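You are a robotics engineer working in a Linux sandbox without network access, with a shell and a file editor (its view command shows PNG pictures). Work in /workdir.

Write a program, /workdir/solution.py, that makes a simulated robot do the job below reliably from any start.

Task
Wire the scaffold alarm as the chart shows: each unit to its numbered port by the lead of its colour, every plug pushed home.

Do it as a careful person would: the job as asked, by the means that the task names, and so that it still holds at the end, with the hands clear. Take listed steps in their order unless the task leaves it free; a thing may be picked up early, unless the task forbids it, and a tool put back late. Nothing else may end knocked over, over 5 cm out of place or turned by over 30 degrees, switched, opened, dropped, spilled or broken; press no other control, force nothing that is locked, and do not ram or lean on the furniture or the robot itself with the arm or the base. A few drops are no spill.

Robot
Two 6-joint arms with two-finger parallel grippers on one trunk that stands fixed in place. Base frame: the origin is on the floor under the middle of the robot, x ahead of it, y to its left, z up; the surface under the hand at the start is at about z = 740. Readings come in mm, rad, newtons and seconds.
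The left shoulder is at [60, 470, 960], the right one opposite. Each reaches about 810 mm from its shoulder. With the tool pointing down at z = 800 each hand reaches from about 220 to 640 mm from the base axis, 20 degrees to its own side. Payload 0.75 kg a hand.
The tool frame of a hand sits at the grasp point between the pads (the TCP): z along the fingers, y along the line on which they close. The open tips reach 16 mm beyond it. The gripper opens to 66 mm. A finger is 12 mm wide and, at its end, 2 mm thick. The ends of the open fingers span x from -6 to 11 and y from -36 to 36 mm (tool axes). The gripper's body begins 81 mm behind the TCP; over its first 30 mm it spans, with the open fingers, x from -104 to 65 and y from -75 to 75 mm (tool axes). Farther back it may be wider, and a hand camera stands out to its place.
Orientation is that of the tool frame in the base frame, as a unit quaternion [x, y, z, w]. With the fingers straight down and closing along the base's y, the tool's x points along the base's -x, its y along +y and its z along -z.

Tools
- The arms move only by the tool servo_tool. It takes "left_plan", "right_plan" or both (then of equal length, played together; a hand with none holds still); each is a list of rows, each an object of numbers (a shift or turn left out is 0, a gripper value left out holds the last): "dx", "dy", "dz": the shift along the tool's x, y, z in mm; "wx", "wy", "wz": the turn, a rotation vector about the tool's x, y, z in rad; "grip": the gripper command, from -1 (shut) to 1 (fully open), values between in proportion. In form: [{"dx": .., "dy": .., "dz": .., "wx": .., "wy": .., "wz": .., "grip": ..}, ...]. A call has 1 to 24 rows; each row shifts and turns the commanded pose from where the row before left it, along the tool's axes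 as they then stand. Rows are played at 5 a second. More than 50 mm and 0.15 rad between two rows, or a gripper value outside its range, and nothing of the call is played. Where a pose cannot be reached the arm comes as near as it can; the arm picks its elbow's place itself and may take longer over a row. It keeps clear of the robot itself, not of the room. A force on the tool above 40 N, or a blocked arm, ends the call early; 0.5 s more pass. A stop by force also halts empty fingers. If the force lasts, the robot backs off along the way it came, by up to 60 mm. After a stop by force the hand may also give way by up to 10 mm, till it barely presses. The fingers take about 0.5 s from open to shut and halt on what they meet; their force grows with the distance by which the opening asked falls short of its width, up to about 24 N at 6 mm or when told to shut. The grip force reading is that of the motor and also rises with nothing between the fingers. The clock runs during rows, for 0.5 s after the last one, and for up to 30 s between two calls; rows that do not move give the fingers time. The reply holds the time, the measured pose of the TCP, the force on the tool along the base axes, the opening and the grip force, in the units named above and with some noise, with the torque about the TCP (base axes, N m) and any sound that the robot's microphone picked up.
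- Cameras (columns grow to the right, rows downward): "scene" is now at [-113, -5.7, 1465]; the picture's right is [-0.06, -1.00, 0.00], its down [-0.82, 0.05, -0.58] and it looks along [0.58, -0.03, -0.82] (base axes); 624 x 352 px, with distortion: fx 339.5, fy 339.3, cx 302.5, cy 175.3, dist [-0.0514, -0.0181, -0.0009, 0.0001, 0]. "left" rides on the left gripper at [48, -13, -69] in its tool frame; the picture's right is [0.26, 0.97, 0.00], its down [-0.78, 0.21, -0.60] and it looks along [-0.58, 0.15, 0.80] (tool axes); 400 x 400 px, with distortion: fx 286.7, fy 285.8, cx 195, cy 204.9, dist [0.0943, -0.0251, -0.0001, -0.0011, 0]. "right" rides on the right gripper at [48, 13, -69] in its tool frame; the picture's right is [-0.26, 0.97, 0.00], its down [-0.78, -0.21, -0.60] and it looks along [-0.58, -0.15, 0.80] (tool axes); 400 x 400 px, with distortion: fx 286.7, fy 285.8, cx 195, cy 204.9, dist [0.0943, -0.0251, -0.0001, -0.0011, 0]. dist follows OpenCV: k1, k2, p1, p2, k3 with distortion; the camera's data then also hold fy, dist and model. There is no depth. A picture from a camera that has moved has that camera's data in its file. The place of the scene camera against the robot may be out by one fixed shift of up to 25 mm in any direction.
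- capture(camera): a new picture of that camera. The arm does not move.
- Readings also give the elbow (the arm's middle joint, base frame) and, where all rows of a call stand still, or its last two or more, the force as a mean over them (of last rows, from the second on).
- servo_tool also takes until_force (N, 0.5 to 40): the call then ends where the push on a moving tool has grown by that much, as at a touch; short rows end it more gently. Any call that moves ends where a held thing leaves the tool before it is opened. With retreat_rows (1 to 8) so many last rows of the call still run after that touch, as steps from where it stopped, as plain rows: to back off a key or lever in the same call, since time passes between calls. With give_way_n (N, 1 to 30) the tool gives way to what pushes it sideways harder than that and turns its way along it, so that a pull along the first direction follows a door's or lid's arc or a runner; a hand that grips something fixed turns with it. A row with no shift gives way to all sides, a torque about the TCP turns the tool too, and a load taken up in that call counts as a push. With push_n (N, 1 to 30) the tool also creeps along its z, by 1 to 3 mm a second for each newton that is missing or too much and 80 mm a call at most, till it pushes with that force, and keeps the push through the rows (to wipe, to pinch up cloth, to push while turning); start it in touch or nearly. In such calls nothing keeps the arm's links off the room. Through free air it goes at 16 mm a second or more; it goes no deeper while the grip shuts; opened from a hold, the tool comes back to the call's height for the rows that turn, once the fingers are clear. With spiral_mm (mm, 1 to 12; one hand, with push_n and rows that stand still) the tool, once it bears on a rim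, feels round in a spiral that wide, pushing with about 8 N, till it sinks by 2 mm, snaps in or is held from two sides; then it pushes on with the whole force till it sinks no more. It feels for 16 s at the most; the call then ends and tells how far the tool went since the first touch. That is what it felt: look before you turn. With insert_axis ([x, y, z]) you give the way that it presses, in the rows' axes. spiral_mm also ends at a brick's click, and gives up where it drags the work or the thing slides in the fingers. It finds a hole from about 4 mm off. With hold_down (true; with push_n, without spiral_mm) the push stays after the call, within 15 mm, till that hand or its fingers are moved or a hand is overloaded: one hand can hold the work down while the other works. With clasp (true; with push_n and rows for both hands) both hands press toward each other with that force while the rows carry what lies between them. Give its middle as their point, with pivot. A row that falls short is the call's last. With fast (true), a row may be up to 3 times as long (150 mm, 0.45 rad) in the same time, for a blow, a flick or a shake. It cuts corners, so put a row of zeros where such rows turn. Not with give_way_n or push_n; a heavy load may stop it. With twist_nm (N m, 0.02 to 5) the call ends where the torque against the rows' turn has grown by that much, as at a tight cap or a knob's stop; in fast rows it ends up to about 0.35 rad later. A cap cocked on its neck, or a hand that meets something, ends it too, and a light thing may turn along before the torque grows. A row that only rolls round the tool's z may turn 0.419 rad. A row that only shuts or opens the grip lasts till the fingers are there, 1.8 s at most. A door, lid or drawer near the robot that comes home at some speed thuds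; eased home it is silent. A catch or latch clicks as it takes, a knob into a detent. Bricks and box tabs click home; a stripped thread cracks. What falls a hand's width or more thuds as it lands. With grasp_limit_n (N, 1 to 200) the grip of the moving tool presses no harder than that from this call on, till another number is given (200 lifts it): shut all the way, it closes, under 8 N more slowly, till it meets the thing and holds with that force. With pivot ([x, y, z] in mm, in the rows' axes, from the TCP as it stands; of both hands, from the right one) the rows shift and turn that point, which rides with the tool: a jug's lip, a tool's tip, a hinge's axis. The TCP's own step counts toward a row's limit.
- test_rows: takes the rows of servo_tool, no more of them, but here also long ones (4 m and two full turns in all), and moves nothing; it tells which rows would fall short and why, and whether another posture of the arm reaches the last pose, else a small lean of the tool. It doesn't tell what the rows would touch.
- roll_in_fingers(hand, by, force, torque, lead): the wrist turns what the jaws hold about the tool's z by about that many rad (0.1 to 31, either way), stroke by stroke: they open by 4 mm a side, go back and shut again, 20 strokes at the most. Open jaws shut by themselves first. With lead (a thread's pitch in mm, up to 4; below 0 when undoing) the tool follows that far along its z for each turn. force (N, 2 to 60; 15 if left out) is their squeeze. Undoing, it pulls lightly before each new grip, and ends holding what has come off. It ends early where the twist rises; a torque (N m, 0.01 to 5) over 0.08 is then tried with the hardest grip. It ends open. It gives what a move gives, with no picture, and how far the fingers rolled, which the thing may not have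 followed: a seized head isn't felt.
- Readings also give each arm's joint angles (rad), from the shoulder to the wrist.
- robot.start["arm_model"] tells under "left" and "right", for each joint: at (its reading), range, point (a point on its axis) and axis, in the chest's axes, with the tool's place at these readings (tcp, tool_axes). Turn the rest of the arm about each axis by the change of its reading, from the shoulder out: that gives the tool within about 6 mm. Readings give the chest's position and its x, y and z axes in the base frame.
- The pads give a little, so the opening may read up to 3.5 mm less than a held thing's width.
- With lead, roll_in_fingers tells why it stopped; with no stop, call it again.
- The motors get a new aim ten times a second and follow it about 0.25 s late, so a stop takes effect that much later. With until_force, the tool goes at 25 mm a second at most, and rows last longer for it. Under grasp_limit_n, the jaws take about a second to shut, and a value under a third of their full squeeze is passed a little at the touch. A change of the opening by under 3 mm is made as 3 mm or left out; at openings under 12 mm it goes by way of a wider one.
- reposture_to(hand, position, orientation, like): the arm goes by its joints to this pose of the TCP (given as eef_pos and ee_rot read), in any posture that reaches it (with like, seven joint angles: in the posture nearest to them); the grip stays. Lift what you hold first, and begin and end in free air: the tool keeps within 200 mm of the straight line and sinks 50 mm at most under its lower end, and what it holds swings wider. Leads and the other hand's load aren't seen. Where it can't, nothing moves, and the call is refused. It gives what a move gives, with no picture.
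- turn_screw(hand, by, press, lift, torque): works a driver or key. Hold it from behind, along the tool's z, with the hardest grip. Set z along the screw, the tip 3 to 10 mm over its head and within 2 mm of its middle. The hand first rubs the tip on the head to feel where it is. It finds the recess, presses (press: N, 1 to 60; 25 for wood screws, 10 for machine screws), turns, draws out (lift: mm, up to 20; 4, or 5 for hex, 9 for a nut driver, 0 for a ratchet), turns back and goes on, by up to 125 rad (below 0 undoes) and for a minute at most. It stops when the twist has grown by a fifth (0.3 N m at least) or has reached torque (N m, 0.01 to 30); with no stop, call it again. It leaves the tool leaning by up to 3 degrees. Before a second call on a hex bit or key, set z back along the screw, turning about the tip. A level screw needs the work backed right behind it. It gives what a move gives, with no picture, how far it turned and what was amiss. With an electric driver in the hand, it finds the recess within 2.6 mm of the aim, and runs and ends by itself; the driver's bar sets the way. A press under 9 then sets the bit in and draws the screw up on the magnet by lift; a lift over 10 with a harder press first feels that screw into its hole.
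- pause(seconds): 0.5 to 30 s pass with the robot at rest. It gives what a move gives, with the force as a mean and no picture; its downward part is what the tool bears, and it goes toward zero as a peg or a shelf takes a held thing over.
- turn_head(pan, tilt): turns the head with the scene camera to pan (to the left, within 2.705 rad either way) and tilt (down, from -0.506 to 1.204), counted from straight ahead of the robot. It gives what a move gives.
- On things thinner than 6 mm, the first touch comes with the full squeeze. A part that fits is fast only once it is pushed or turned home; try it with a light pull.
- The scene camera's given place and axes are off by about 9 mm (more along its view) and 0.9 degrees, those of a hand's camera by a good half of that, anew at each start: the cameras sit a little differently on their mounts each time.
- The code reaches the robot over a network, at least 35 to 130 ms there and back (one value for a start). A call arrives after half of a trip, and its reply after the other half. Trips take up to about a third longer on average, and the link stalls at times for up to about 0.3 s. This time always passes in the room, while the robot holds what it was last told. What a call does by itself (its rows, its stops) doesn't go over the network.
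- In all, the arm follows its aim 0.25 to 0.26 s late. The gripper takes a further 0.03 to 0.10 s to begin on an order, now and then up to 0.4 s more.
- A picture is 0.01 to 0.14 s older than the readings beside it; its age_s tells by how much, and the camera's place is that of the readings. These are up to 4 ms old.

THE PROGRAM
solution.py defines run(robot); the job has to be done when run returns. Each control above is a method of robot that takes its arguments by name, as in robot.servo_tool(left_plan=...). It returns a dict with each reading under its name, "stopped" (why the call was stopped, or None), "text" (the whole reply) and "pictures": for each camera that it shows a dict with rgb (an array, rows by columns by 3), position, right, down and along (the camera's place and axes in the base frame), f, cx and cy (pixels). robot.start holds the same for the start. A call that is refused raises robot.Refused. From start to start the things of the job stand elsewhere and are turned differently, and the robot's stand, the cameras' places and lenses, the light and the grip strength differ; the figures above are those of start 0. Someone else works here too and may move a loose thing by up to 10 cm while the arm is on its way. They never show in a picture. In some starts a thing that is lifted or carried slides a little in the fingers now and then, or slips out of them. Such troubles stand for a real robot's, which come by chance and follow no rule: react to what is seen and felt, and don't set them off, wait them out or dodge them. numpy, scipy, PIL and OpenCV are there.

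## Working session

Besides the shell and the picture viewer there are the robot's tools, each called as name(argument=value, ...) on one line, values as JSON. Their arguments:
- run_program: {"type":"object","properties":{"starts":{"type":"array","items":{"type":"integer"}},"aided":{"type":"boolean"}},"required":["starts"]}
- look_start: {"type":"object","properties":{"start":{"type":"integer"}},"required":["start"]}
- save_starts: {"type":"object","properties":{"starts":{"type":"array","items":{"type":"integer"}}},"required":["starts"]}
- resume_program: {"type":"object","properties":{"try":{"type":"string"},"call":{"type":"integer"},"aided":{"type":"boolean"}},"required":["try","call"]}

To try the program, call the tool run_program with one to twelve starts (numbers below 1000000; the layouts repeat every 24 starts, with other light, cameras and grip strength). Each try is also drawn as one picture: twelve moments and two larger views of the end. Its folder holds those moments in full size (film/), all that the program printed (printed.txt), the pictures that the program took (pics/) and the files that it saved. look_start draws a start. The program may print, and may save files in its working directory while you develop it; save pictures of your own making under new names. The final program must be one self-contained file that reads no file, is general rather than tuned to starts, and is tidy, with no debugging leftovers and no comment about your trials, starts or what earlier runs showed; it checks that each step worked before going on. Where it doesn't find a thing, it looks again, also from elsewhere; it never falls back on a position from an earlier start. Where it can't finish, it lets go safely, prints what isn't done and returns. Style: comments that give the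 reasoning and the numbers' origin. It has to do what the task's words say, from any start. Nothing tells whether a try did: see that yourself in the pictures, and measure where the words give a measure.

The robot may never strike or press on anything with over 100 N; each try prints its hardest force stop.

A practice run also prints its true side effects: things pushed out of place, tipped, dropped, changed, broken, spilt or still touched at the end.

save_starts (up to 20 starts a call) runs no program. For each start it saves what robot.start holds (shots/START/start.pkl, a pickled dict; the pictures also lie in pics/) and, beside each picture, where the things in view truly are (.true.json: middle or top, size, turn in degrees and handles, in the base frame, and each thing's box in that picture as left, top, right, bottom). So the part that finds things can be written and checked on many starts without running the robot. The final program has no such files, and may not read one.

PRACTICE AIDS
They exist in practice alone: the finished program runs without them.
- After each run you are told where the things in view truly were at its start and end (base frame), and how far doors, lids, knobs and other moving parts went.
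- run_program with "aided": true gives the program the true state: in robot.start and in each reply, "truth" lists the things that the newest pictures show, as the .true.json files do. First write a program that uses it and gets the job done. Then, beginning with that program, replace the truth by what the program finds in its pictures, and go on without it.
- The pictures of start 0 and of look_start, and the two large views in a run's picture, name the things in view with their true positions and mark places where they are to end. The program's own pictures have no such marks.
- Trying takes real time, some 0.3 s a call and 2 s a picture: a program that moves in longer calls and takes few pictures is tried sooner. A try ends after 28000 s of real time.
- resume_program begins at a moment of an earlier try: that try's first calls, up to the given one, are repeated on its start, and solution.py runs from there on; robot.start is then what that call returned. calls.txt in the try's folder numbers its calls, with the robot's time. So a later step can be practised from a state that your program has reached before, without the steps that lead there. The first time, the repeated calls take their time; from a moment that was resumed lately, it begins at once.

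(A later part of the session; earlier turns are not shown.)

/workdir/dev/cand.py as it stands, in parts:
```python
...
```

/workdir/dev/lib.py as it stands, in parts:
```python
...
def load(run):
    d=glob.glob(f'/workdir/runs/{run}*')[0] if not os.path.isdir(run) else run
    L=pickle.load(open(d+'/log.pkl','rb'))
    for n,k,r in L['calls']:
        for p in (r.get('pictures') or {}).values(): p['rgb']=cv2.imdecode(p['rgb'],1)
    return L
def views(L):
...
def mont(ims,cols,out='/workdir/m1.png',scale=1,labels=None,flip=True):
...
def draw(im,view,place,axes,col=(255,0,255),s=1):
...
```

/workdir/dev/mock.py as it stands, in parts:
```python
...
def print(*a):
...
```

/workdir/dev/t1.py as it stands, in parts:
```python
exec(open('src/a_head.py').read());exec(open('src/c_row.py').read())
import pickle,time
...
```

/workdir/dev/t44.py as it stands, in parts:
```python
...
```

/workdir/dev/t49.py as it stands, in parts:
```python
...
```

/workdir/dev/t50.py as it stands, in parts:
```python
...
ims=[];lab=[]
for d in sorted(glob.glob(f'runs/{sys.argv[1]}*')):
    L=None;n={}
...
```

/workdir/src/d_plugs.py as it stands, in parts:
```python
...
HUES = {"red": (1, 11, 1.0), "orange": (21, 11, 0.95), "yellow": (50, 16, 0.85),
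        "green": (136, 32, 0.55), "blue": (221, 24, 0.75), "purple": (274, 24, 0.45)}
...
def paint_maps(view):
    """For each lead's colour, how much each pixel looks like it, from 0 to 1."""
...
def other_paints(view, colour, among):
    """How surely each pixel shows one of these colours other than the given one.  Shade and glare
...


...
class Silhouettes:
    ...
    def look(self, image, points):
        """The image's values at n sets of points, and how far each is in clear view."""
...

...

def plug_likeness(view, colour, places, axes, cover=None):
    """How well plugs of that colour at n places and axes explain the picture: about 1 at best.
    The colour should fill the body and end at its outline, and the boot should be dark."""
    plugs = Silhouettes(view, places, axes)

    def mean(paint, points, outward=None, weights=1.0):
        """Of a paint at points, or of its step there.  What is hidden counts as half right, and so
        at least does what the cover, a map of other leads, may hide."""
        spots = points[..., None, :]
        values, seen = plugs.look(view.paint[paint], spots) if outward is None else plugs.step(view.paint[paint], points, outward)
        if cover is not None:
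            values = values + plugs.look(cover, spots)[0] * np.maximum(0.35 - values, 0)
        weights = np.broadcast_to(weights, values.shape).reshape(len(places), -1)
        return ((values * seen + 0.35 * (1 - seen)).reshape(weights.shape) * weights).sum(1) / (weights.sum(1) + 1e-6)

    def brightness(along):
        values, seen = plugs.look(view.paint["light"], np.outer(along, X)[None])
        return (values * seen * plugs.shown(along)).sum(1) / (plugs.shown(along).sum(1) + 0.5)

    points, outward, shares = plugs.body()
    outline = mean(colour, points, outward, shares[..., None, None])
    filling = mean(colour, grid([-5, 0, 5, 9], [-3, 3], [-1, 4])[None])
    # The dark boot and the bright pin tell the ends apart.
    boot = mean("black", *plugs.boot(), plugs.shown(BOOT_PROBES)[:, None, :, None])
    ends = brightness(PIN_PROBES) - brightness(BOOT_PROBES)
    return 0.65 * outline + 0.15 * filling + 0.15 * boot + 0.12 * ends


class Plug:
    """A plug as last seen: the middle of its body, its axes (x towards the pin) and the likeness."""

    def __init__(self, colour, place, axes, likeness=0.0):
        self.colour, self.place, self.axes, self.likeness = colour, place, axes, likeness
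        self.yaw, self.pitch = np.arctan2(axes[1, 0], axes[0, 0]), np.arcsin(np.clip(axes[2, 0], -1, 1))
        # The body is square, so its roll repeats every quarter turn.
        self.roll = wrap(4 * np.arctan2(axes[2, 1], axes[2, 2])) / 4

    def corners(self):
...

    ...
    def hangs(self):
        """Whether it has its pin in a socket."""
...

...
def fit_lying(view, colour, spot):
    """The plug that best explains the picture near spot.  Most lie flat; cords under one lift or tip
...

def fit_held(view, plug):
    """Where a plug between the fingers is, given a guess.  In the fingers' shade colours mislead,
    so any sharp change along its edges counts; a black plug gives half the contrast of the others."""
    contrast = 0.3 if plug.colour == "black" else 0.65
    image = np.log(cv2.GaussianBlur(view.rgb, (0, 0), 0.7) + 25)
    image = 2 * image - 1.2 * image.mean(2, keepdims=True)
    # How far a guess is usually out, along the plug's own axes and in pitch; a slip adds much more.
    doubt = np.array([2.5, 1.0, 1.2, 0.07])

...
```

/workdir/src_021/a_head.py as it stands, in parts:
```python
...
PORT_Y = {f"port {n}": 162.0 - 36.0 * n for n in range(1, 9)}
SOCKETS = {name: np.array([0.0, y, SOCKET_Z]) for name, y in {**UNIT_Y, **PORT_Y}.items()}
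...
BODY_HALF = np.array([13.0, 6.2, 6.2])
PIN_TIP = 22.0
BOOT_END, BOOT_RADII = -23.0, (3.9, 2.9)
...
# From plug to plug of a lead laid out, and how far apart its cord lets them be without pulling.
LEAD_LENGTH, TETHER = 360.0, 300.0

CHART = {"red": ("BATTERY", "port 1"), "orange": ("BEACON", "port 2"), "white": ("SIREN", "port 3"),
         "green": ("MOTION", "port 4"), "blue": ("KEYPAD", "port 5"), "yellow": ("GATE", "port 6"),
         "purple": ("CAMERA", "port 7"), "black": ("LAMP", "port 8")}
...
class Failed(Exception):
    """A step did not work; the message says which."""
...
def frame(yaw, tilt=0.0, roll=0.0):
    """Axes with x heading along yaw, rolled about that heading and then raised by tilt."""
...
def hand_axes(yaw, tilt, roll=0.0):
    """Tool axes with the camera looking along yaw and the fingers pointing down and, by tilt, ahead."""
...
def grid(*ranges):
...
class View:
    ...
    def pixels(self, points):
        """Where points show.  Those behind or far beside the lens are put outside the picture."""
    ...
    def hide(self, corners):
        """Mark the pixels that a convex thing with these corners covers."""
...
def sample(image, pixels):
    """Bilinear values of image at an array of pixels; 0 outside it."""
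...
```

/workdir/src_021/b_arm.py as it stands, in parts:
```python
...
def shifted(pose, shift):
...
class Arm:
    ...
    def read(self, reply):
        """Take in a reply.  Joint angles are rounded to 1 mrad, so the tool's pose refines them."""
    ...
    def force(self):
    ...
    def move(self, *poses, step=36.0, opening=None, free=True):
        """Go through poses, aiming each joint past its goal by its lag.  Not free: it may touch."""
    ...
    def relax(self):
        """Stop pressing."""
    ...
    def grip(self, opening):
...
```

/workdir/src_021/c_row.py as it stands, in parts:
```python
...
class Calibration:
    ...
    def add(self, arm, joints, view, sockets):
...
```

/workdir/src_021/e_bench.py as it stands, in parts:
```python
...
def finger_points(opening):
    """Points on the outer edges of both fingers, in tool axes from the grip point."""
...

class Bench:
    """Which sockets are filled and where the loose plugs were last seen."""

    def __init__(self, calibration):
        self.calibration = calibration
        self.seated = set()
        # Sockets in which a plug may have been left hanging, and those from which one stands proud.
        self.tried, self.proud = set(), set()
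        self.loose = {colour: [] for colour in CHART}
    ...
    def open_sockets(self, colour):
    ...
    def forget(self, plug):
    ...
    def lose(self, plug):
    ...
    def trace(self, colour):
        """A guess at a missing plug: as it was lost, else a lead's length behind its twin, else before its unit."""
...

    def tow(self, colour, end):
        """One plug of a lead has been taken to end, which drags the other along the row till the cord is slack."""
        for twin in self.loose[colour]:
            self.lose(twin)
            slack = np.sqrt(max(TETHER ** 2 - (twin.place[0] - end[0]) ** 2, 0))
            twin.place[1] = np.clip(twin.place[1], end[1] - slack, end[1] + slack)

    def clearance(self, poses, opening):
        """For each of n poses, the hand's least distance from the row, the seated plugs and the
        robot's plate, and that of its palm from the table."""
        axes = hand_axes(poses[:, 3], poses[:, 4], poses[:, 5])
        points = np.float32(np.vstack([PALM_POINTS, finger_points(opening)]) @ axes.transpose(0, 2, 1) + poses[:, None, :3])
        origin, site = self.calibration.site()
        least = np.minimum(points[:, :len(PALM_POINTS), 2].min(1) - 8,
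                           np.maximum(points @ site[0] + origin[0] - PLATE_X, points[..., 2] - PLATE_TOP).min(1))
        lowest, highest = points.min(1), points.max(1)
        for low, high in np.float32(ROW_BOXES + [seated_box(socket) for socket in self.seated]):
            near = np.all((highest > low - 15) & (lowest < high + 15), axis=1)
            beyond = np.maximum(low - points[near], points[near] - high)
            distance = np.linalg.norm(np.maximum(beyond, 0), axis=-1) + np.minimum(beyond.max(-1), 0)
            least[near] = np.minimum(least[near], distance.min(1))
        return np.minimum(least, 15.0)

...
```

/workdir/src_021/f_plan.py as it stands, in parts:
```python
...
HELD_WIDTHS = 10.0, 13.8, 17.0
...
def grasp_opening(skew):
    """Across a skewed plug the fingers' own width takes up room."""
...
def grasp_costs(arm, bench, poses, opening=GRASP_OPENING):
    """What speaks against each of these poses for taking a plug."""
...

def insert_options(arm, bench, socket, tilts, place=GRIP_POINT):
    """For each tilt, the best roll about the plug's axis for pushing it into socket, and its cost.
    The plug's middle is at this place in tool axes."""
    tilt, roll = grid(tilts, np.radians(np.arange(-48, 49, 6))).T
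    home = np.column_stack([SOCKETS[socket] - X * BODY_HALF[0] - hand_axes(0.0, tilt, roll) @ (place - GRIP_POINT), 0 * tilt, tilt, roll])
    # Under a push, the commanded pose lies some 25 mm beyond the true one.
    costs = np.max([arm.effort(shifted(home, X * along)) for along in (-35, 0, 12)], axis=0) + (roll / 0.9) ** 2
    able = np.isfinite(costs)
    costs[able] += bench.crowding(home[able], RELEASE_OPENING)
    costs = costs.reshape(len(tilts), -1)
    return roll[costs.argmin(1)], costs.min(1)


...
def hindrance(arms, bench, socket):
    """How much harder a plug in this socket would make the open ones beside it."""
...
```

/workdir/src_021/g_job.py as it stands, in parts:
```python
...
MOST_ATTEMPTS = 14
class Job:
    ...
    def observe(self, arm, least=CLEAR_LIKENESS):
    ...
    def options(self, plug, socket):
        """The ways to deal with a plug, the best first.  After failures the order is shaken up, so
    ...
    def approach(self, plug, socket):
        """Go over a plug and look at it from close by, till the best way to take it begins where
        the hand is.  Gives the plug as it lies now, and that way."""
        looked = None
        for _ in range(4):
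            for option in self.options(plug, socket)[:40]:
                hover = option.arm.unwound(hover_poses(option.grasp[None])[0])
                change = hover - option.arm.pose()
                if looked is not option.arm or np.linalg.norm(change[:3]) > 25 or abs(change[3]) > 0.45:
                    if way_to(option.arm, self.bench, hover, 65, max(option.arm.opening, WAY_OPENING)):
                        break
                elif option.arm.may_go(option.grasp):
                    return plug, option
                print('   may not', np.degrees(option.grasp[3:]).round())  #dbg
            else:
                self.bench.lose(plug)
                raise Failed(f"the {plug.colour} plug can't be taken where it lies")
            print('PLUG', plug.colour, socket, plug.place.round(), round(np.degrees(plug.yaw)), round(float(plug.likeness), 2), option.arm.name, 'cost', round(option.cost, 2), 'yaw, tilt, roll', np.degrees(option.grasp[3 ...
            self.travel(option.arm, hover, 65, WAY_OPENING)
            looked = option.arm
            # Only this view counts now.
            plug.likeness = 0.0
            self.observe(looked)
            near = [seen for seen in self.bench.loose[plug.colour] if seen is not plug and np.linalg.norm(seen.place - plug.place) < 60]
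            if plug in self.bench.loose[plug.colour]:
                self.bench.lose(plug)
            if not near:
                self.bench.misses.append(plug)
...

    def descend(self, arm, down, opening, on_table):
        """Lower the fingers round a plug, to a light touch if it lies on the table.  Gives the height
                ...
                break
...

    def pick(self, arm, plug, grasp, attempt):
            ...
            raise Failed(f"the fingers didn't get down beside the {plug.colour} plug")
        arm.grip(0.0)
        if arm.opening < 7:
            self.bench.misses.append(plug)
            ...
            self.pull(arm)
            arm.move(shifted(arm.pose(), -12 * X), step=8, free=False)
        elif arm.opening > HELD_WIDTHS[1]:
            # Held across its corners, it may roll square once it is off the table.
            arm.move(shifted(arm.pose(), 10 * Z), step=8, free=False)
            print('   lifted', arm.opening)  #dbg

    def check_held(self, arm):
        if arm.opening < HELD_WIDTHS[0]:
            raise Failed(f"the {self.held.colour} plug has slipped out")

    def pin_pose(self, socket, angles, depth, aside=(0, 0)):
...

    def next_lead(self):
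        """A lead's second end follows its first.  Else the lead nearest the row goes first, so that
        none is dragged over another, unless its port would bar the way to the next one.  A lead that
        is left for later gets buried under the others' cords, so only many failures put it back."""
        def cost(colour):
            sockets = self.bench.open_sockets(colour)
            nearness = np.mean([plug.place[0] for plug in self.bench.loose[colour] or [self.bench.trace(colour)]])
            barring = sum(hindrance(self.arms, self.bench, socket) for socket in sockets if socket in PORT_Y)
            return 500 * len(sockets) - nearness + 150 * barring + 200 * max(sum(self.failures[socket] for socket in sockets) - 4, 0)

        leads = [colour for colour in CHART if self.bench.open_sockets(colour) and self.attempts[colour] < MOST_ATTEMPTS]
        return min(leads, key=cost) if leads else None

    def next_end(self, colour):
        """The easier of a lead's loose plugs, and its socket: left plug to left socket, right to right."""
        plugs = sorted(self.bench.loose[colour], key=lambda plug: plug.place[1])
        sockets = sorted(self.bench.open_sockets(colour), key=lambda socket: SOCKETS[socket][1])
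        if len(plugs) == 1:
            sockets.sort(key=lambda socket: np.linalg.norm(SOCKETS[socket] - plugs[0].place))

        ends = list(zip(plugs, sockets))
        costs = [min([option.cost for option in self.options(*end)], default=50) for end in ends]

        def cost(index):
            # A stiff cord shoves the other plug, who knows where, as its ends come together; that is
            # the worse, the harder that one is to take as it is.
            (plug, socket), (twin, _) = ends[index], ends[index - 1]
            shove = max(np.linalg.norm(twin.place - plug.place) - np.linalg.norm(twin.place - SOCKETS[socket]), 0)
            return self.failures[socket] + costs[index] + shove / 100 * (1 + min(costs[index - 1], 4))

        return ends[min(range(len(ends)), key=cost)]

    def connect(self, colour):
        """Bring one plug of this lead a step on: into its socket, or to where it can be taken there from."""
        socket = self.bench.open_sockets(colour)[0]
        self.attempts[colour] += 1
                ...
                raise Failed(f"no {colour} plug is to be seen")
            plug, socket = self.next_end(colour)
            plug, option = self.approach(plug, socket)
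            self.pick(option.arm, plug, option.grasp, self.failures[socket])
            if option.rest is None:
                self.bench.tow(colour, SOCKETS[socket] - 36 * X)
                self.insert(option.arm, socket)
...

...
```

```bash
cd /workdir && cat > /tmp/pk.py <<'E'
P={}
import inspect
_s=open('src/d_plugs.py').read();_s=_s[_s.index('def plug_likeness'):_s.index('class Plug:')]
exec(_s.replace('np.maximum(0.35 - values, 0)','(P["h"] - values)*np.where(values<P["h"],1,P["k"])'))
E
(python3 dev/t44.py /tmp/pk.py 'dict(h=0.35,k=1)' /tmp/o1.pkl & python3 dev/t44.py /tmp/pk.py 'dict(h=0.2,k=0.5)' /tmp/o2.pkl; wait); cat dev/t30.py; python3 dev/t30.py 021_start258 623 716
```

```text
dict(h=0.2,k=0.5) true 148 [0.64 0.67 0.7  0.78 0.86] false 171 [0.5  0.56 0.61 0.65 0.69] auc 0.9902 raised 1 reversed 2
dict(h=0.35,k=1) true 148 [0.64 0.67 0.69 0.78 0.86] false 171 [0.51 0.57 0.62 0.64 0.67] auc 0.9954 raised 1 reversed 1
# raw hand views in a call range: t30.py RUN FROM TO [scale] [cols]
exec(open('dev/lib.py').read())
L=load(sys.argv[1]);a,b=int(sys.argv[2]),int(sys.argv[3]);M=[m for m in L['views'] if a<=m['call']<=b][:12]
mont([255*(L['calls'][m['call']-1][2]['pictures'][m['arm']]['rgb']/255.)**0.8 for m in M],int(sys.argv[5]) if len(sys.argv)>5 else 4,scale=float(sys.argv[4]) if len(sys.argv)>4 else 0.9,labels=[m['call'] for m in M])
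```

```bash
cd /workdir && cat > dev/t53.py <<'E'
exec(open('dev/lib.py').read());exec(open('/tmp/pk.py').read());P.update(h=0.35,k=1)
ims=[];lab=[]
for run,col,calls,spot in [('021_start258','red',(187,189,191,193,195,201,235,625,716),[-108,94,7]),('021_start244','black',(194,204),[-111,-116,6])]:
    L=load(run)
    for v in views(L):
        if v.meta['call'] in calls:
            v.paint=paint_maps(v)
            s=np.array(spot,float);a=fit_lying(v,col,s)
            print(run[-3:],v.meta['call'],*[(p.place.round(1),round(np.degrees(p.yaw)),round(np.degrees(p.pitch)),round(float(p.likeness),2)) if p else None for p in [a]])
            if v.meta['call'] in (625,716,194):
                im=cv2.resize(np.clip(v.rgb,0,255).astype(np.uint8),None,fx=2,fy=2,interpolation=cv2.INTER_CUBIC)
                if a: draw(im,v,a.place,a.axes,(0,255,255),2)
                u=v.pixels(s[None])[0].astype(int)*2+150;ims.append(cv2.copyMakeBorder(im,150,150,150,150,0)[u[1]-150:u[1]+150,u[0]-150:u[0]+150]);lab.append(v.meta['call'])
mont(ims,6,labels=lab)
E
python3 dev/t53.py
```

```text
258 187 (array([-107.8,   92.4,    6.3]), -84, 0, 0.68)
258 189 (array([-108.2,   93.2,    6.3]), -83, 0, 0.68)
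258 191 (array([-108. ,   92.9,    6.3]), -84, 0, 0.71)
258 193 (array([-107.7,   92.6,    7.6]), -84, -2, 0.74)
258 195 (array([-108. ,   93. ,    6.3]), -83, 0, 0.68)
258 201 (array([-108.3,   93.3,    6.6]), -81, -2, 0.69)
258 235 (array([-108. ,   93. ,    6.3]), -84, 0, 0.69)
258 625 (array([-108.8,   93.6,    6.6]), 97, 0, 0.57)
258 716 (array([-108.3,   94.4,    7.1]), -81, -2, 0.54)
244 194 (array([-111.6, -116.3,    7.8]), 78, 3, 0.81)
244 204 (array([-109. , -113.6,    6.9]), 77, 2, 0.84)
```

View /workdir/m1.png

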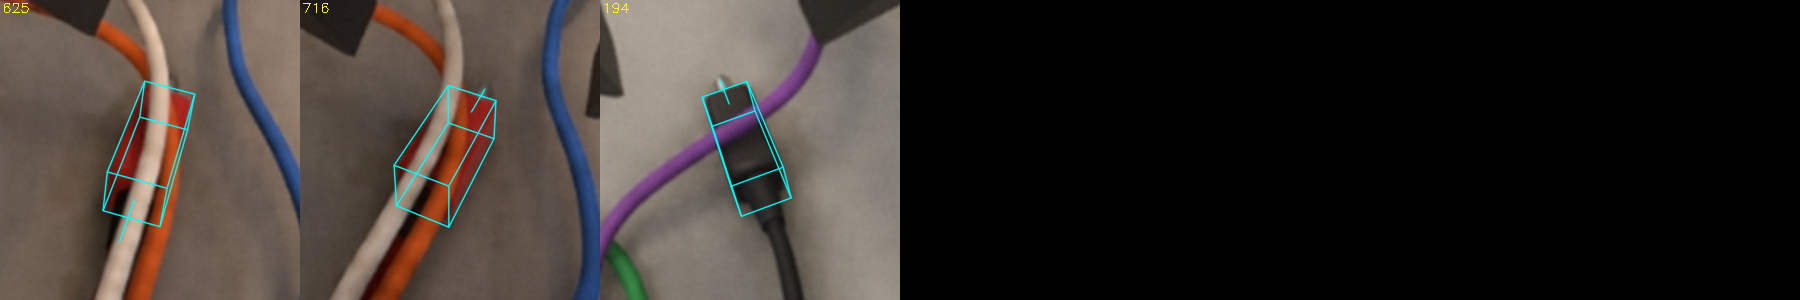

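```bash
cd /workdir && python3 - <<'E'
p='src/d_plugs.py';s=open(p).read()
s=s.replace('''        """Of a paint at points, or of its step there.  What is hidden counts as half right, and so
        at least does what the cover, a map of other leads, may hide."""''','''        """Of a paint at points, or of its step there.  What is hidden counts as half right, be it
        by the fingers or by the other leads, which cover maps."""''')
s=s.replace('''            values = values + plugs.look(cover, spots)[0] * np.maximum(0.35 - values, 0)''','''            seen = seen * (1 - plugs.look(cover, spots)[0])''')
open(p,'w').write(s)
E
cat > dev/t54.py <<'E'
# true start places of the plugs over layouts
import json,glob,numpy as np
for d in sorted(glob.glob('shots/*'),key=lambda d:int(d.split('/')[1]))[:3]:
    f=glob.glob(d+'/pics/*scene*.true.json')
    print(d,str(json.load(open(f[0])))[:600])
E
python3 dev/t54.py; grep -h swept runs/021*/dbg.txt | cut -c1-700 | sed 's/\.0//g; s/, 0\.[0-9]*)/)/g; s/[][]//g'
```

```text
shots/0 {'time_s': 0.0, 'things': [{'name': 'red lead', 'centre': [471.0, 91.0, 743.0], 'corners': [[469.0, 252.0, 746.0], [472.0, -70.0, 746.0], [472.0, -70.0, 746.0], [469.0, 252.0, 746.0]], 'top_z': 747.0, 'box': [186, 142, 305, 154]}, {'name': 'red plug', 'centre': [469.0, 273.0, 746.0], 'size': [13.0, 13.0, 46.0], 'yaw': -43.0, 'tilt': 90, 'foot_top_z': [740.0, 753.0], 'box': [170, 147, 186, 154]}, {'name': 'red plug', 'centre': [472.0, -91.0, 746.0], 'size': [13.0, 13.0, 46.0], 'yaw': -41.0, 'tilt': 90, 'foot_top_z': [740.0, 753.0], 'box': [305, 139, 322, 146]}, {'name': 'white lead', 'centre': 
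shots/1 {'time_s': 0.0, 'things': [{'name': 'red lead', 'centre': [428.0, 275.0, 743.0], 'corners': [[427.0, 113.0, 746.0], [427.0, 113.0, 746.0], [428.0, 435.0, 746.0], [428.0, 435.0, 746.0]], 'top_z': 747.0, 'box': [224, 155, 327, 179]}, {'name': 'red plug', 'centre': [428.0, 456.0, 746.0], 'size': [13.0, 13.0, 46.0], 'yaw': -44.0, 'tilt': 90, 'foot_top_z': [740.0, 753.0], 'box': [210, 151, 224, 158]}, {'name': 'red plug', 'centre': [427.0, 93.0, 746.0], 'size': [13.0, 13.0, 46.0], 'yaw': -42.0, 'tilt': 90, 'foot_top_z': [740.0, 753.0], 'box': [327, 176, 343, 183]}, {'name': 'white lead', 'centre': 
shots/2 {'time_s': 0.0, 'things': [{'name': 'red lead', 'centre': [345.0, 204.0, 743.0], 'corners': [[338.0, 364.0, 746.0], [352.0, 43.0, 746.0], [352.0, 43.0, 746.0], [338.0, 364.0, 746.0]], 'top_z': 747.0, 'box': [165, 180, 291, 194]}, {'name': 'red plug', 'centre': [337.0, 385.0, 746.0], 'size': [13.0, 13.0, 46.0], 'yaw': -41.0, 'tilt': 90, 'foot_top_z': [740.0, 753.0], 'box': [148, 183, 165, 190]}, {'name': 'red plug', 'centre': [353.0, 22.0, 746.0], 'size': [13.0, 13.0, 46.0], 'yaw': -40.0, 'tilt': 90, 'foot_top_z': [740.0, 753.0], 'box': [291, 183, 309, 190]}, {'name': 'white lead', 'centre': [3
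49 swept {'red': (-122, 44, -91), (-122, 406, 92), 'orange': (-39, 373, 87), (-56, 12, -95), 'white': (-237, 379, 95), (-215, 14, -91), 'green': (-150, -48, 90, 13), (-163, -411, -93), 'blue': (-155, 435, 87), (-172, 74, -96), 'yellow': (-200, -447, -92), (-188, -83, 90), 'purple': (-27, -433, -89), (-32, -70, 91), 'black': (-65, -446, -86), (-95, -85, 94)}
49 swept {'red': (-96, 378, 91, 11), (-98, 16, -92), 'orange': (-19, 461, 81, 17), (-77, 100, -96), 'white': (-219, 434, 96), (-208, 72, -89), 'green': (-174, -38, 91), (-174, -399, -91), 'blue': (-150, 379, 106, 12), (-51, 30, -75), 'yellow': (-206, -61, 90), (-210, -426, -90), 'purple': (-64, -55, 91), (-50, -416, -88), 'black': (-101, -452, -87), (-117, -91, 92)}
49 swept {'red': (-106, 76, -91), (-101, 439, 89), 'orange': (-44, 379, 91), (-31, 15, -86), 'white': (-229, 418, 101), (-193, 54, -90), 'green': (-164, -47, 91), (-155, -407, -89), 'blue': (-149, 55, -88), (-170, 417, 94), 'yellow': (-197, -16, 89), 'purple': (-53, -334, -87), (-72, 27, 93), 'black': (-64, -58, 93), (-107, -411, -101)}
49 swept {'red': (-23, 421, 75, 14), (-114, 67, -104), 'orange': (-30, 335, 88), (-26, -31, -86), 'white': (-208, 97, -93), 'green': (-148, -468, -90), (-147, -109, 90), 'blue': (-160, 35, -86), (-188, 398, 97), 'yellow': (-198, -119, 100), 'purple': (-64, -60, 88), (-80, -423, -93), 'black': (-187, -373, -87), (-211, -11, 95)}
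49 swept {'red': (-109, 63, -88), (-121, 424, 92), 'orange': (-51, 40, -91), (-33, 401, 88), 'white': (-180, 480, 88), (-197, 117, -93), 'green': (-149, -428, -90), (-157, -67, -87), 'blue': (-228, 18, -99), (-170, 376, 81), 'yellow': (-211, -408, -91), (-206, -49, 90), 'purple': (-35, -61, 86), (-65, -420, -96), 'black': (-135, -363, -86), (-164, -2, 95)}
49 swept {'red': (-96, 52, -88), (-118, 411, 94), 'orange': (-49, 477, 93), (-47, 112, -88), 'white': (-214, 388, 92), (-205, 28, -90), 'green': (-105, -487, -82), (-145, -124, 97), 'blue': (-49, 399, 93), (-57, 41, -93), 'yellow': (-163, 23, 84), (-206, -340, -97), 'purple': (-21, -460, -88, 12), (-23, -96, 90, 11), 'black': (-104, -69, 83), (-146, -430, -96)}
49 swept {'red': (-35, 452, 76), (-118, 96, -103), 'orange': (-28, 390, 85, 11), (-59, 31, -97), 'white': (-189, 428, 84), (-220, 67, -98), 'green': (-147, -438, -89), (-142, -77, 86), 'blue': (-130, 471, 83), (-177, 110, -100), 'yellow': (-191, -466, -92), (-179, -102, 89), 'purple': (-69, -42, 89), (-76, -404, -92), 'black': (-109, -9, 103, 11), (-110, -358, -107)}
49 swept {'red': (-103, 40, -90), (-111, 401, 98), 'orange': (-60, 49, -96), (-27, 409, 85), 'white': (-211, 407, 91), (-206, 42, -93), 'green': (-46, -477, -85, 11), (-157, -134, 113), 'blue': (-90, 470, 78), (-184, 115, -106), 'yellow': (-226, -94, 95), (-195, -455, -87), 'purple': (-37, -393, -87, 16), (-54, -29, 93, 12), 'black': (-92, -84, 93), (-66, -442, -85)}
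```

```bash
cd /workdir && python3 - <<'E'
p='src/a_head.py';s=open(p).read()
s=s.replace('''LEAD_LENGTH, TETHER = 360.0, 300.0
''','''LEAD_LENGTH, TETHER = 360.0, 300.0
CORD_LENGTH = LEAD_LENGTH + 2 * BOOT_END
''')
open(p,'w').write(s)

p='src/e_bench.py';s=open(p).read()
old=s[s.index('    def tow(self'):s.index('    def clearance(self')]
new='''    def tow(self, colour, end):
        """One plug of a lead has been taken to end, and the other has followed unseen."""
        for twin in self.loose[colour]:
            self.lose(twin)
            twin.place = towed(twin.place, end)

    def burying(self, colour, socket, twin=None):
        """How many other plugs this lead's cord may come down on, once it runs from socket to the twin
        plug, or else to its other socket.  It stays within an ellipse round these two ends."""
        ends = [cord_end(end) for end in CHART[colour]] if twin is None else [cord_end(socket), towed(twin.place, cord_end(socket))]
        plugs = [plug for other in CHART if other != colour for plug in self.loose[other] + self.traces[other]]
        detours = np.array([sum(np.linalg.norm((plug.place - end)[:2]) for end in ends) for plug in plugs])
        return np.clip(0.5 + (CORD_LENGTH - detours) / 20, 0, 1).sum()

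'''
s=s.replace(old,new)
s=s.replace('''class Bench:''','''def cord_end(socket):
    """Where the cord leaves a plug that is home in socket."""
    return SOCKETS[socket] + (BOOT_END - BODY_HALF[0]) * X


def towed(place, end):
    """Where a plug gets to when its twin is taken to end: along the row, till the cord is slack."""
    slack = np.sqrt(max(TETHER ** 2 - (place[0] - end[0]) ** 2, 0))
    return np.array([place[0], np.clip(place[1], end[1] - slack, end[1] + slack), place[2]])


class Bench:''')
open(p,'w').write(s)

p='src/d_plugs.py';s=open(p).read()
s=s.replace('''def fit_held(view, plug):''','''def clutter(view, plug):
    """A map of the other leads round a plug, blurred by what a fingertip is placed to.  The plug's own
    boot and pin are black and white, too."""
    plain = copy(view)
    plain.clear = view.clear.copy()
    plain.hide(plug.place + corners([(BOOT_END - 2, -6, -6), (PIN_TIP + 2, 6, 6)]) @ plug.axes.T)
    others = np.maximum(other_paints(view, plug.colour, HUES), other_paints(view, plug.colour, CHART) * plain.clear)
    return cv2.GaussianBlur(others, (0, 0), 1.3 * view.focal[0] / np.linalg.norm(plug.place - view.place))


def fit_held(view, plug):''')
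open(p,'w').write(s)

p='src/f_plan.py';s=open(p).read()
s=s.replace('''def insert_options(''','''def landing(arm, bench, view, plug, grasp, liked):
    """How far along a lying plug the fingertips should come down, and how wide open, so that they
    meet no other lead at the height of its top.  Beyond the body's ends they can be nearly shut."""
    heading, opening = frame(plug.yaw)[:, 0], grasp_opening(grasp[3] - plug.yaw)
    axes, others = hand_axes(*grasp[3:]), clutter(view, plug)
    choices = []
    for along, narrower in grid(np.arange(-38, 23, 4), [0, 4, 9]):
        pose = shifted(grasp, along * heading)
        tips = finger_points(opening - narrower)[:6] @ axes.T + pose[:3]
        beyond = np.abs((tips - plug.place) @ heading).min() > BODY_HALF[0] + 2
        if beyond or narrower < 9:
            tips[:, 2] = plug.place[2] + BODY_HALF[2]
            cost = 3 * sample(others, view.pixels(tips)).max() + abs(along - liked) / 30 + narrower / 30
            choices.append((cost + grasp_costs(arm, bench, pose[None], opening)[0], along, opening - narrower))
    return min(choices)[1:]


def insert_options(''')
open(p,'w').write(s)

p='src/g_job.py';s=open(p).read()
s=s.replace('''the hand is.  Gives the plug as it lies now, and that way."""
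        looked = None''','''the hand is.  Gives the plug as it lies now, that way, and the last view."""
        looked = view = None''')
s=s.replace("                    return plug, option\n","                    return plug, option, view\n")
s=s.replace("            self.observe(looked)\n","            view = self.observe(looked)\n")
old=s[s.index('    def descend(self'):s.index('        arm.grip(0.0)\n        if arm.opening < 7')]
new='''    def line_up(self, arm, down, opening):
        """Bring the fingertips over a pose, till the readings agree with it."""
        arm.move(shifted(down, 30 * Z), opening=opening, step=20)
        for height in (17, 21, 17, 21, 17):
            arm.move(shifted(down, height * Z), step=8)
            off = (arm.pose() - down)[:3] @ frame(down[3])
            print('   above', height, off.round(1))  #dbg
            if height == 17 and np.all(np.abs(off[:2]) < [4, 2.5]):
                break

    def lower(self, arm, plug, down, gaps):
        """Lower the fingers round a plug through these heights over a pose, to a light touch at the
        most.  Gives the height at which the readings then put their tips."""
        free = arm.force()[2]
        for gap in gaps:
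            arm.move(shifted(down, gap * Z), step=8, free=gap > 5)
            height, load = arm.pose()[2] - down[2], arm.force()[2] - free
            print('   down', gap, ((arm.pose() - down)[:3] @ frame(down[3])).round(1), round(load))  #dbg
            if gap < 5 and height > gap + 1.5 and load > 3.5:
                break
        # Fingers that rub hard on the table jam as they close.
        if load > 8:
            arm.relax()
        # On a cord the tips stop at 4 mm, on a plug at 12.
        if height > max(7.5, 0 if plug.hangs() else plug.place[2] - 3):
            raise Failed(f"the fingers didn't get down beside the {plug.colour} plug")
        return height

    def pick(self, arm, plug, grasp, view, attempt):
        """Take a plug a little behind its middle, which keeps the fingers off the face.  Where a cord or
        a neighbour is in the way, they come down elsewhere and slide there along the table."""
        on_table, opening, heading = not plug.hangs(), grasp_opening(grasp[3] - plug.yaw), frame(plug.yaw)[:, 0]
        # After failures other places are liked best, as the picture may not show what is in the way.
        liked = (-2, -6, -26, 2)[attempt % 4]
        along, narrow = landing(arm, self.bench, view, plug, grasp, liked) if on_table else (max(liked, -6), opening)
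        print('   landing', along, narrow)  #dbg
        first, down = shifted(grasp, along * heading), shifted(grasp, np.clip(along, -6, 2) * heading)
        self.line_up(arm, first, narrow)
        height = self.lower(arm, plug, first, (8, 3, -1, -4) if on_table else (8, 3, 0))
        if np.any(first != down):
            arm.move(shifted(first, (height + 3) * Z), opening=opening + 3, step=8, free=False)
            arm.move(shifted(down, 5 * Z), step=6, free=False)
            print('   slid in', ((arm.pose() - down)[:3] @ frame(down[3])).round(1), arm.force().round()); arm.look()  #dbg
            height = self.lower(arm, plug, down, (2, -1, -4))
'''
s=s.replace(old,new)
s=s.replace('''            arm.move(shifted(arm.pose(), -12 * X), step=8, free=False)
        elif arm.opening > HELD_WIDTHS[1]:
''','''            arm.move(shifted(arm.pose(), -12 * X), step=8, free=False)
            return
        # A cord that lies over the plug's nose would be carried along, so the nose is drawn out first.
        nose = plug.place + np.outer(np.arange(0, PIN_TIP, 3), heading) + BODY_HALF[2] * Z
        back = shifted(arm.pose(), 3 * Z - 30 * heading)
        if sample(clutter(view, plug), view.pixels(nose)).max() > 0.5 and np.isfinite(grasp_costs(arm, self.bench, back[None])[0]):
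            arm.move(back, step=10, free=False)
            print('   drawn back', arm.opening); arm.look()  #dbg
        if arm.opening > HELD_WIDTHS[1]:
''')
old=s[s.index('    def next_lead(self'):s.index('    def connect(self')]
new='''    def next_lead(self):
        """The lead nearest the row goes first, so that none is dragged over another, and its second end
        follows its first.  It waits if its cord would bury other plugs, or its port bar the way to the
        next one.  A lead that is left for later gets buried itself, so only many failures put it back."""
        def cost(colour):
            sockets = self.bench.open_sockets(colour)
            nearness = np.mean([plug.place[0] for plug in self.bench.loose[colour] or [self.bench.trace(colour)]])
            burying = self.next_end(colour)[2] if len(self.bench.loose[colour]) == 2 else self.bench.burying(colour, sockets[0])
            barring = sum(hindrance(self.arms, self.bench, socket) for socket in sockets if socket in PORT_Y)
            failures = max(sum(self.failures[socket] for socket in sockets) - 4, 0)
            return 150 * len(sockets) - nearness + 400 * burying + 150 * barring + 200 * failures

        leads = [colour for colour in CHART if self.bench.open_sockets(colour) and self.attempts[colour] < MOST_ATTEMPTS]
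        return min(leads, key=cost) if leads else None

    def next_end(self, colour):
        """The easier of a lead's loose plugs, its socket (left plug to left socket, right to right) and
        how many plugs its cord may bury."""
        plugs = sorted(self.bench.loose[colour], key=lambda plug: plug.place[1])
        sockets = sorted(self.bench.open_sockets(colour), key=lambda socket: SOCKETS[socket][1])
        if len(plugs) == 1:
            return plugs[0], min(sockets, key=lambda socket: np.linalg.norm(SOCKETS[socket] - plugs[0].place)), 0.0
        ends = [(plug, socket, self.bench.burying(colour, socket, twin)) for plug, socket, twin in zip(plugs, sockets, plugs[::-1])]
        costs = [min([option.cost for option in self.options(plug, socket)], default=50) for plug, socket, _ in ends]

        def cost(index):
            # A stiff cord shoves the other plug, who knows where, as its ends come together; that is
            # the worse, the harder that one is to take as it is.
            (plug, socket, burying), twin = ends[index], plugs[index - 1]
            shove = max(np.linalg.norm(twin.place - plug.place) - np.linalg.norm(twin.place - SOCKETS[socket]), 0)
            return self.failures[socket] + costs[index] + shove / 100 * (1 + min(costs[index - 1], 4)) + 2 * burying

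        return ends[min((0, 1), key=cost)]

'''
s=s.replace(old,new)
s=s.replace('''            plug, socket = self.next_end(colour)
            plug, option = self.approach(plug, socket)
            self.pick(option.arm, plug, option.grasp, self.failures[socket])''','''            plug, socket, _ = self.next_end(colour)
            plug, option, view = self.approach(plug, socket)
            self.pick(option.arm, plug, option.grasp, view, self.failures[socket])''')
s=s.replace("self.bench.tow(colour, SOCKETS[socket] - 36 * X)","self.bench.tow(colour, cord_end(socket))")
open(p,'w').write(s)
E
cat > dev/t55.py <<'E'
# order of work on swept layouts (no motion)
exec(open('dev/lib.py').read())
import re
class Mock:
    def __init__(s,start): s.start=start
for d in sorted(glob.glob(f'runs/{sys.argv[1]}*')):
    L=pickle.load(open(d+'/log.pkl','rb'));job=Job(Mock(L['start']));job.calibration.values=L['views'][-1]['cal']
    line=[l for l in open(d+'/dbg.txt') if 'swept' in l][0];S=eval(line[line.index('{'):]);B=job.bench
    for c,ps in S.items():
        B.loose[c]=[Plug(c,np.r_[p[0],6.2],frame(np.radians(p[1])),.9) for p in ps]
        if len(ps)==1: t=B.trace(c);B.loose[c].append(t)
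    out='';t=time.time()
    while c:=job.next_lead():
        B.loose[c]+=B.traces[c];B.traces[c]=[]
        p,s,b=job.next_end(c)
        if len(B.loose[c])==1: b=B.burying(c,s)
        out+=f" {c[:3]}{'P' if s in PORT_Y else 'U'}"+(f'({b:.1f})' if b>0.05 else '')
        B.forget(p);B.seated.add(s);B.tow(c,cord_end(s))
    print(d[-3:],out,round(time.time()-t))
E
python3 dev/t55.py 021
```

```text
241  purP oraP oraU redU redP bluP bluU yelU whiU whiP blaP(0.4) purU blaU yelP greP greU 21
243  oraP purP redU blaP(0.1) purU blaU greP yelU yelP whiU redP(1.0) bluP oraU(0.3) bluU greU whiP 13
244  oraP redP(0.1) purP(0.3) oraU redU bluP yelU whiU whiP purU(1.0) blaU blaP bluU yelP greP greU 15
247  oraU redU redP oraP purP greP greU purU yelP yelU bluP bluU whiP whiU blaU blaP 18
258  oraP purP purU redP oraU redU blaU blaP greP greU whiP whiU bluP bluU yelP yelU 18
259  purP redU blaP greP oraP(0.3) bluP(0.2) greU purU blaU yelU yelP bluU(1.0) whiU oraU(1.0) redP whiP 16
262  oraP purP(0.1) blaU redU(0.4) oraU(1.0) redP bluP bluU whiP whiU blaP(1.0) purU(0.5) greP greU yelP yelU 16
263  purP oraP bluP greP(0.2) whiP bluU(1.0) whiU oraU(0.8) redU redP greU(1.0) yelU purU(1.0) blaP blaU yelP 15
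```

```bash
cd /workdir && python3 - <<'E'
p='src/e_bench.py';s=open(p).read()
old=s[s.index('    def tow(self'):s.index('    def clearance(self')]
new='''    def tow(self, colour, end):
        """One plug of a lead has been taken to end, which drags the other along the row till the cord is slack."""
        for twin in self.loose[colour]:
            self.lose(twin)
            slack = np.sqrt(max(TETHER ** 2 - (twin.place[0] - end[0]) ** 2, 0))
            twin.place[1] = np.clip(twin.place[1], end[1] - slack, end[1] + slack)

    def threatened(self, plug):
        """Whether the loop of a half-done lead may come down on this plug: a cord stays within the
        ellipse that has its two ends as foci."""
        return any(sum(np.linalg.norm(plug.place - cord_end(socket)) for socket in CHART[colour]) < CORD_LENGTH + 15
                   for colour in CHART if colour != plug.colour and len(self.open_sockets(colour)) == 1)

'''
s=s.replace(old,new)
old=s[s.index('def towed('):s.index('class Bench:')]
s=s.replace(old,'')
open(p,'w').write(s)

p='src/g_job.py';s=open(p).read()
old=s[s.index('    def next_lead(self'):s.index('    def connect(self')]
new='''    def next_lead(self):
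        """A plug that is about to be buried goes first, then a lead's second end.  Else it is the lead
        nearest the row, so that none is dragged over another, unless its port would bar the way to
        the next one.  What is left for later gets buried, so only many failures put a lead back."""
        def cost(colour):
            sockets, plugs = self.bench.open_sockets(colour), self.bench.loose[colour] or [self.bench.trace(colour)]
            nearness, urgent = np.mean([plug.place[0] for plug in plugs]), any(map(self.bench.threatened, plugs))
            barring = sum(hindrance(self.arms, self.bench, socket) for socket in sockets if socket in PORT_Y)
            failures = max(sum(self.failures[socket] for socket in sockets) - 4, 0)
            return 500 * len(sockets) - 700 * urgent - nearness + 150 * barring + 200 * failures

        leads = [colour for colour in CHART if self.bench.open_sockets(colour) and self.attempts[colour] < MOST_ATTEMPTS]
        return min(leads, key=cost) if leads else None

    def next_end(self, colour):
        """The easier of a lead's loose plugs, and its socket: left plug to left socket, right to right."""
        plugs = sorted(self.bench.loose[colour], key=lambda plug: plug.place[1])
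        sockets = sorted(self.bench.open_sockets(colour), key=lambda socket: SOCKETS[socket][1])
        if len(plugs) == 1:
            sockets.sort(key=lambda socket: np.linalg.norm(SOCKETS[socket] - plugs[0].place))

        ends = list(zip(plugs, sockets))
        costs = [min([option.cost for option in self.options(*end)], default=50) for end in ends]

        def cost(index):
            # A stiff cord shoves the other plug, who knows where, as its ends come together; that is
            # the worse, the harder that one is to take as it is.
            (plug, socket), (twin, _) = ends[index], ends[index - 1]
            shove = max(np.linalg.norm(twin.place - plug.place) - np.linalg.norm(twin.place - SOCKETS[socket]), 0)
            return self.failures[socket] + costs[index] + shove / 100 * (1 + min(costs[index - 1], 4)) - 3 * self.bench.threatened(plug)

        return ends[min(range(len(ends)), key=cost)]

'''
s=s.replace(old,new)
s=s.replace("plug, socket, _ = self.next_end(colour)","plug, socket = self.next_end(colour)")
open(p,'w').write(s)
p='dev/t55.py';s=open(p).read()
s=s.replace('''        p,s,b=job.next_end(c)
        if len(B.loose[c])==1: b=B.burying(c,s)
''','''        p,s=job.next_end(c);b=0
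        if len(B.loose[c])==1: b=sum(sum(np.linalg.norm(q.place-cord_end(e)) for e in CHART[c])<CORD_LENGTH+15 for o in CHART if o!=c for q in B.loose[o]+B.traces[o])
''')
open(p,'w').write(s)
E
python3 dev/t55.py 021; python3 dev/t55.py 016
```

```text
241  purP blaP purU blaU oraP oraU redU redP greP greU bluP bluU yelP yelU whiU whiP 5
243  oraP bluP bluU(2.0) oraU purP blaP purU blaU redU redP greP greU yelP yelU whiP whiU 4
244  oraP purP blaP purU redP oraU redU blaU bluP bluU greP greU yelU yelP whiP whiU 4
247  oraU redP redU oraP purP greP greU purU yelP yelU bluP bluU whiP whiU blaU blaP 5
258  oraP redP oraU redU purP purU blaU blaP greP greU whiP whiU bluP bluU yelP yelU 5
259  purP greP greU(3.0) blaP purU blaU oraP bluP bluU(1.0) redP oraU redU yelU yelP whiU whiP 4
262  oraP redP oraU redU purP greP greU(1.0) purU blaU blaP bluP bluU yelP yelU whiP whiU 5
263  purP blaP purU(1.0) blaU oraP redP oraU redU greP greU bluP bluU whiP whiU yelP yelU 6
145  purP blaP purU blaU oraP oraU redU redP greP greU bluP bluU yelP yelU whiU whiP 4
146  oraU whiP redP whiU oraP redU purP blaP purU blaU bluP bluU greP greU yelP yelU 5
150  purP purU oraP bluP bluU(2.0) redP oraU redU blaU blaP greP greU yelP yelU whiU whiP 4
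162  oraP redP oraU redU purP purU blaU blaP greP greU whiP whiU bluP bluU yelP yelU 5
163  purP greP greU(3.0) blaP purU blaU oraP bluP bluU(1.0) redP oraU redU yelU yelP whiP whiU 4
166  oraP redP oraU redU purP greP greU(1.0) purU blaU blaP bluP bluU yelP yelU whiP whiU 6
```

```bash
cd /workdir && python3 - <<'E'
p='src/e_bench.py';s=open(p).read()
old=s[s.index('    def threatened(self'):s.index('    def clearance(self')]
new='''    def under_loop(self, colour):
        """The other plugs on which a half-done lead may come down once its second end is in: a cord
        stays within the ellipse that has its two ends as foci."""
        plugs = [plug for other in CHART if other != colour for plug in self.loose[other] + self.traces[other]]
        return [plug for plug in plugs if len(self.open_sockets(colour)) == 1
                and sum(np.linalg.norm(plug.place - cord_end(socket)) for socket in CHART[colour]) < CORD_LENGTH + 15]

    def threatened(self, plug):
        """Whether a plug should be taken before another lead buries it, and can be without burying others."""
        return not self.under_loop(plug.colour) and any(plug in self.under_loop(colour) for colour in CHART)

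'''
s=s.replace(old,new)
open(p,'w').write(s)
E
python3 dev/t55.py 021; python3 dev/t55.py 016_start1[45]; python3 dev/t49.py 021_start262 LAMP 'range(480,540)' | cut -c1-250
```

```text
241  purP blaP purU blaU oraP oraU redU redP greP greU bluP bluU yelP yelU whiU whiP 5
243  oraP bluP purP redP bluU oraU blaP purU redU blaU greP greU yelP yelU whiP whiU 4
244  oraP purP blaP purU redP oraU redU blaU bluP bluU greP greU yelU yelP whiP whiU 4
247  oraU redP redU oraP purP greP greU purU yelP yelU bluP bluU whiP whiU blaU blaP 5
258  oraP redP oraU redU purP purU blaU blaP greP greU whiP whiU bluP bluU yelP yelU 5
259  purP greP bluP oraP redP bluU oraU blaP greU purU redU blaU yelU yelP whiU whiP 4
262  oraP redP oraU redU purP greP blaP greU purU blaU bluP bluU yelP yelU whiP whiU 5
263  purP blaP greP oraP redP oraU greU purU blaU redU bluP bluU whiP whiU yelP yelU 5
145  purP blaP purU blaU oraP oraU redU redP greP greU bluP bluU yelP yelU whiU whiP 4
146  oraU whiP redP whiU oraP redU purP blaP purU blaU bluP bluU greP greU yelP yelU 4
150  purP purU oraP bluP redP blaP bluU oraU redU blaU greP greU yelP yelU whiU whiP 4
486 [-40.1 317.3  41.1   0.    0.4   0.4] {}
500 [-55.1 470.3 138.3  -1.6   0.   -0. ] {'BATTERY': (0.88, -1.0, 36.1), 'SIREN': (0.94, -0.9, 36.5), 'BEACON': (0.85, -0.5, 36.0)}
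502 [-54.8 280.3 140.8  -1.6   0.   -0. ] {'SIREN': (0.98, -0.6, 35.6), 'BEACON': (0.87, -1.0, 36.2), 'KEYPAD': (0.93, -1.1, 36.1), 'port 1': (1.0, -1.3, 35.8), 'port 2': (0.94, -0.6, 35.9), 'port 3': (0.8, -0.9, 35.9)}
504 [-54.2 109.8 140.3  -1.6  -0.    0. ] {'port 1': (0.99, -1.1, 35.9), 'port 2': (0.94, -0.7, 36.2), 'port 3': (0.9, -1.0, 35.9), 'port 4': (0.99, -1.1, 36.2), 'port 5': (0.97, -1.2, 36.3), 'port 6': (0.93, -0.8, 36.8), 'port 7': (1.0, -0.8, 36.4),
507 [ -54.7 -280.   140.7    1.6   -0.    -0. ] {'MOTION': (0.98, -0.1, 36.3), 'CAMERA': (1.0, -0.3, 36.1), 'GATE': (0.95, -0.4, 35.9), 'port 6': (0.94, -0.3, 36.5), 'port 7': (0.99, -0.3, 36.3), 'port 8': (0.93, -0.1, 35.7)}
509 [ -57.9 -474.2  137.3    1.6    0.     0. ] {'CAMERA': (0.99, 0.0, 36.8), 'GATE': (0.9, 0.0, 36.6), 'LAMP': (0.9, 1.1, 36.3)}
511 [ -56.5 -545.6  137.4    1.6    0.     0. ] {'GATE': (0.92, -0.2, 37.1), 'LAMP': (0.88, 1.4, 36.8)}
513 [-118.3 -448.   141.3    0.8    0.     0. ] {'CAMERA': (0.98, -0.3, 36.8), 'GATE': (0.88, -0.7, 36.6), 'LAMP': (0.81, 2.0, 36.1)}
515 [-144.7 -384.8  142.7   -0.     0.     0. ] {'LAMP': (0.85, 1.7, 35.9)}
517 [-105.  -382.1  141.1   -0.     0.     0. ] {'LAMP': (0.86, 1.2, 35.6)}
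519 [ -33.6 -382.1   90.9   -0.     0.3   -0.1] {'LAMP': (0.85, 1.2, 35.5)}
534 [-102.1 -383.2   42.1    0.     0.4   -0.2] {}
536 [ -40.3 -383.5   42.3   -0.     0.4   -0.2] {}
538 [ -40.4 -383.7   40.8    0.     0.4   -0.2] {}
```

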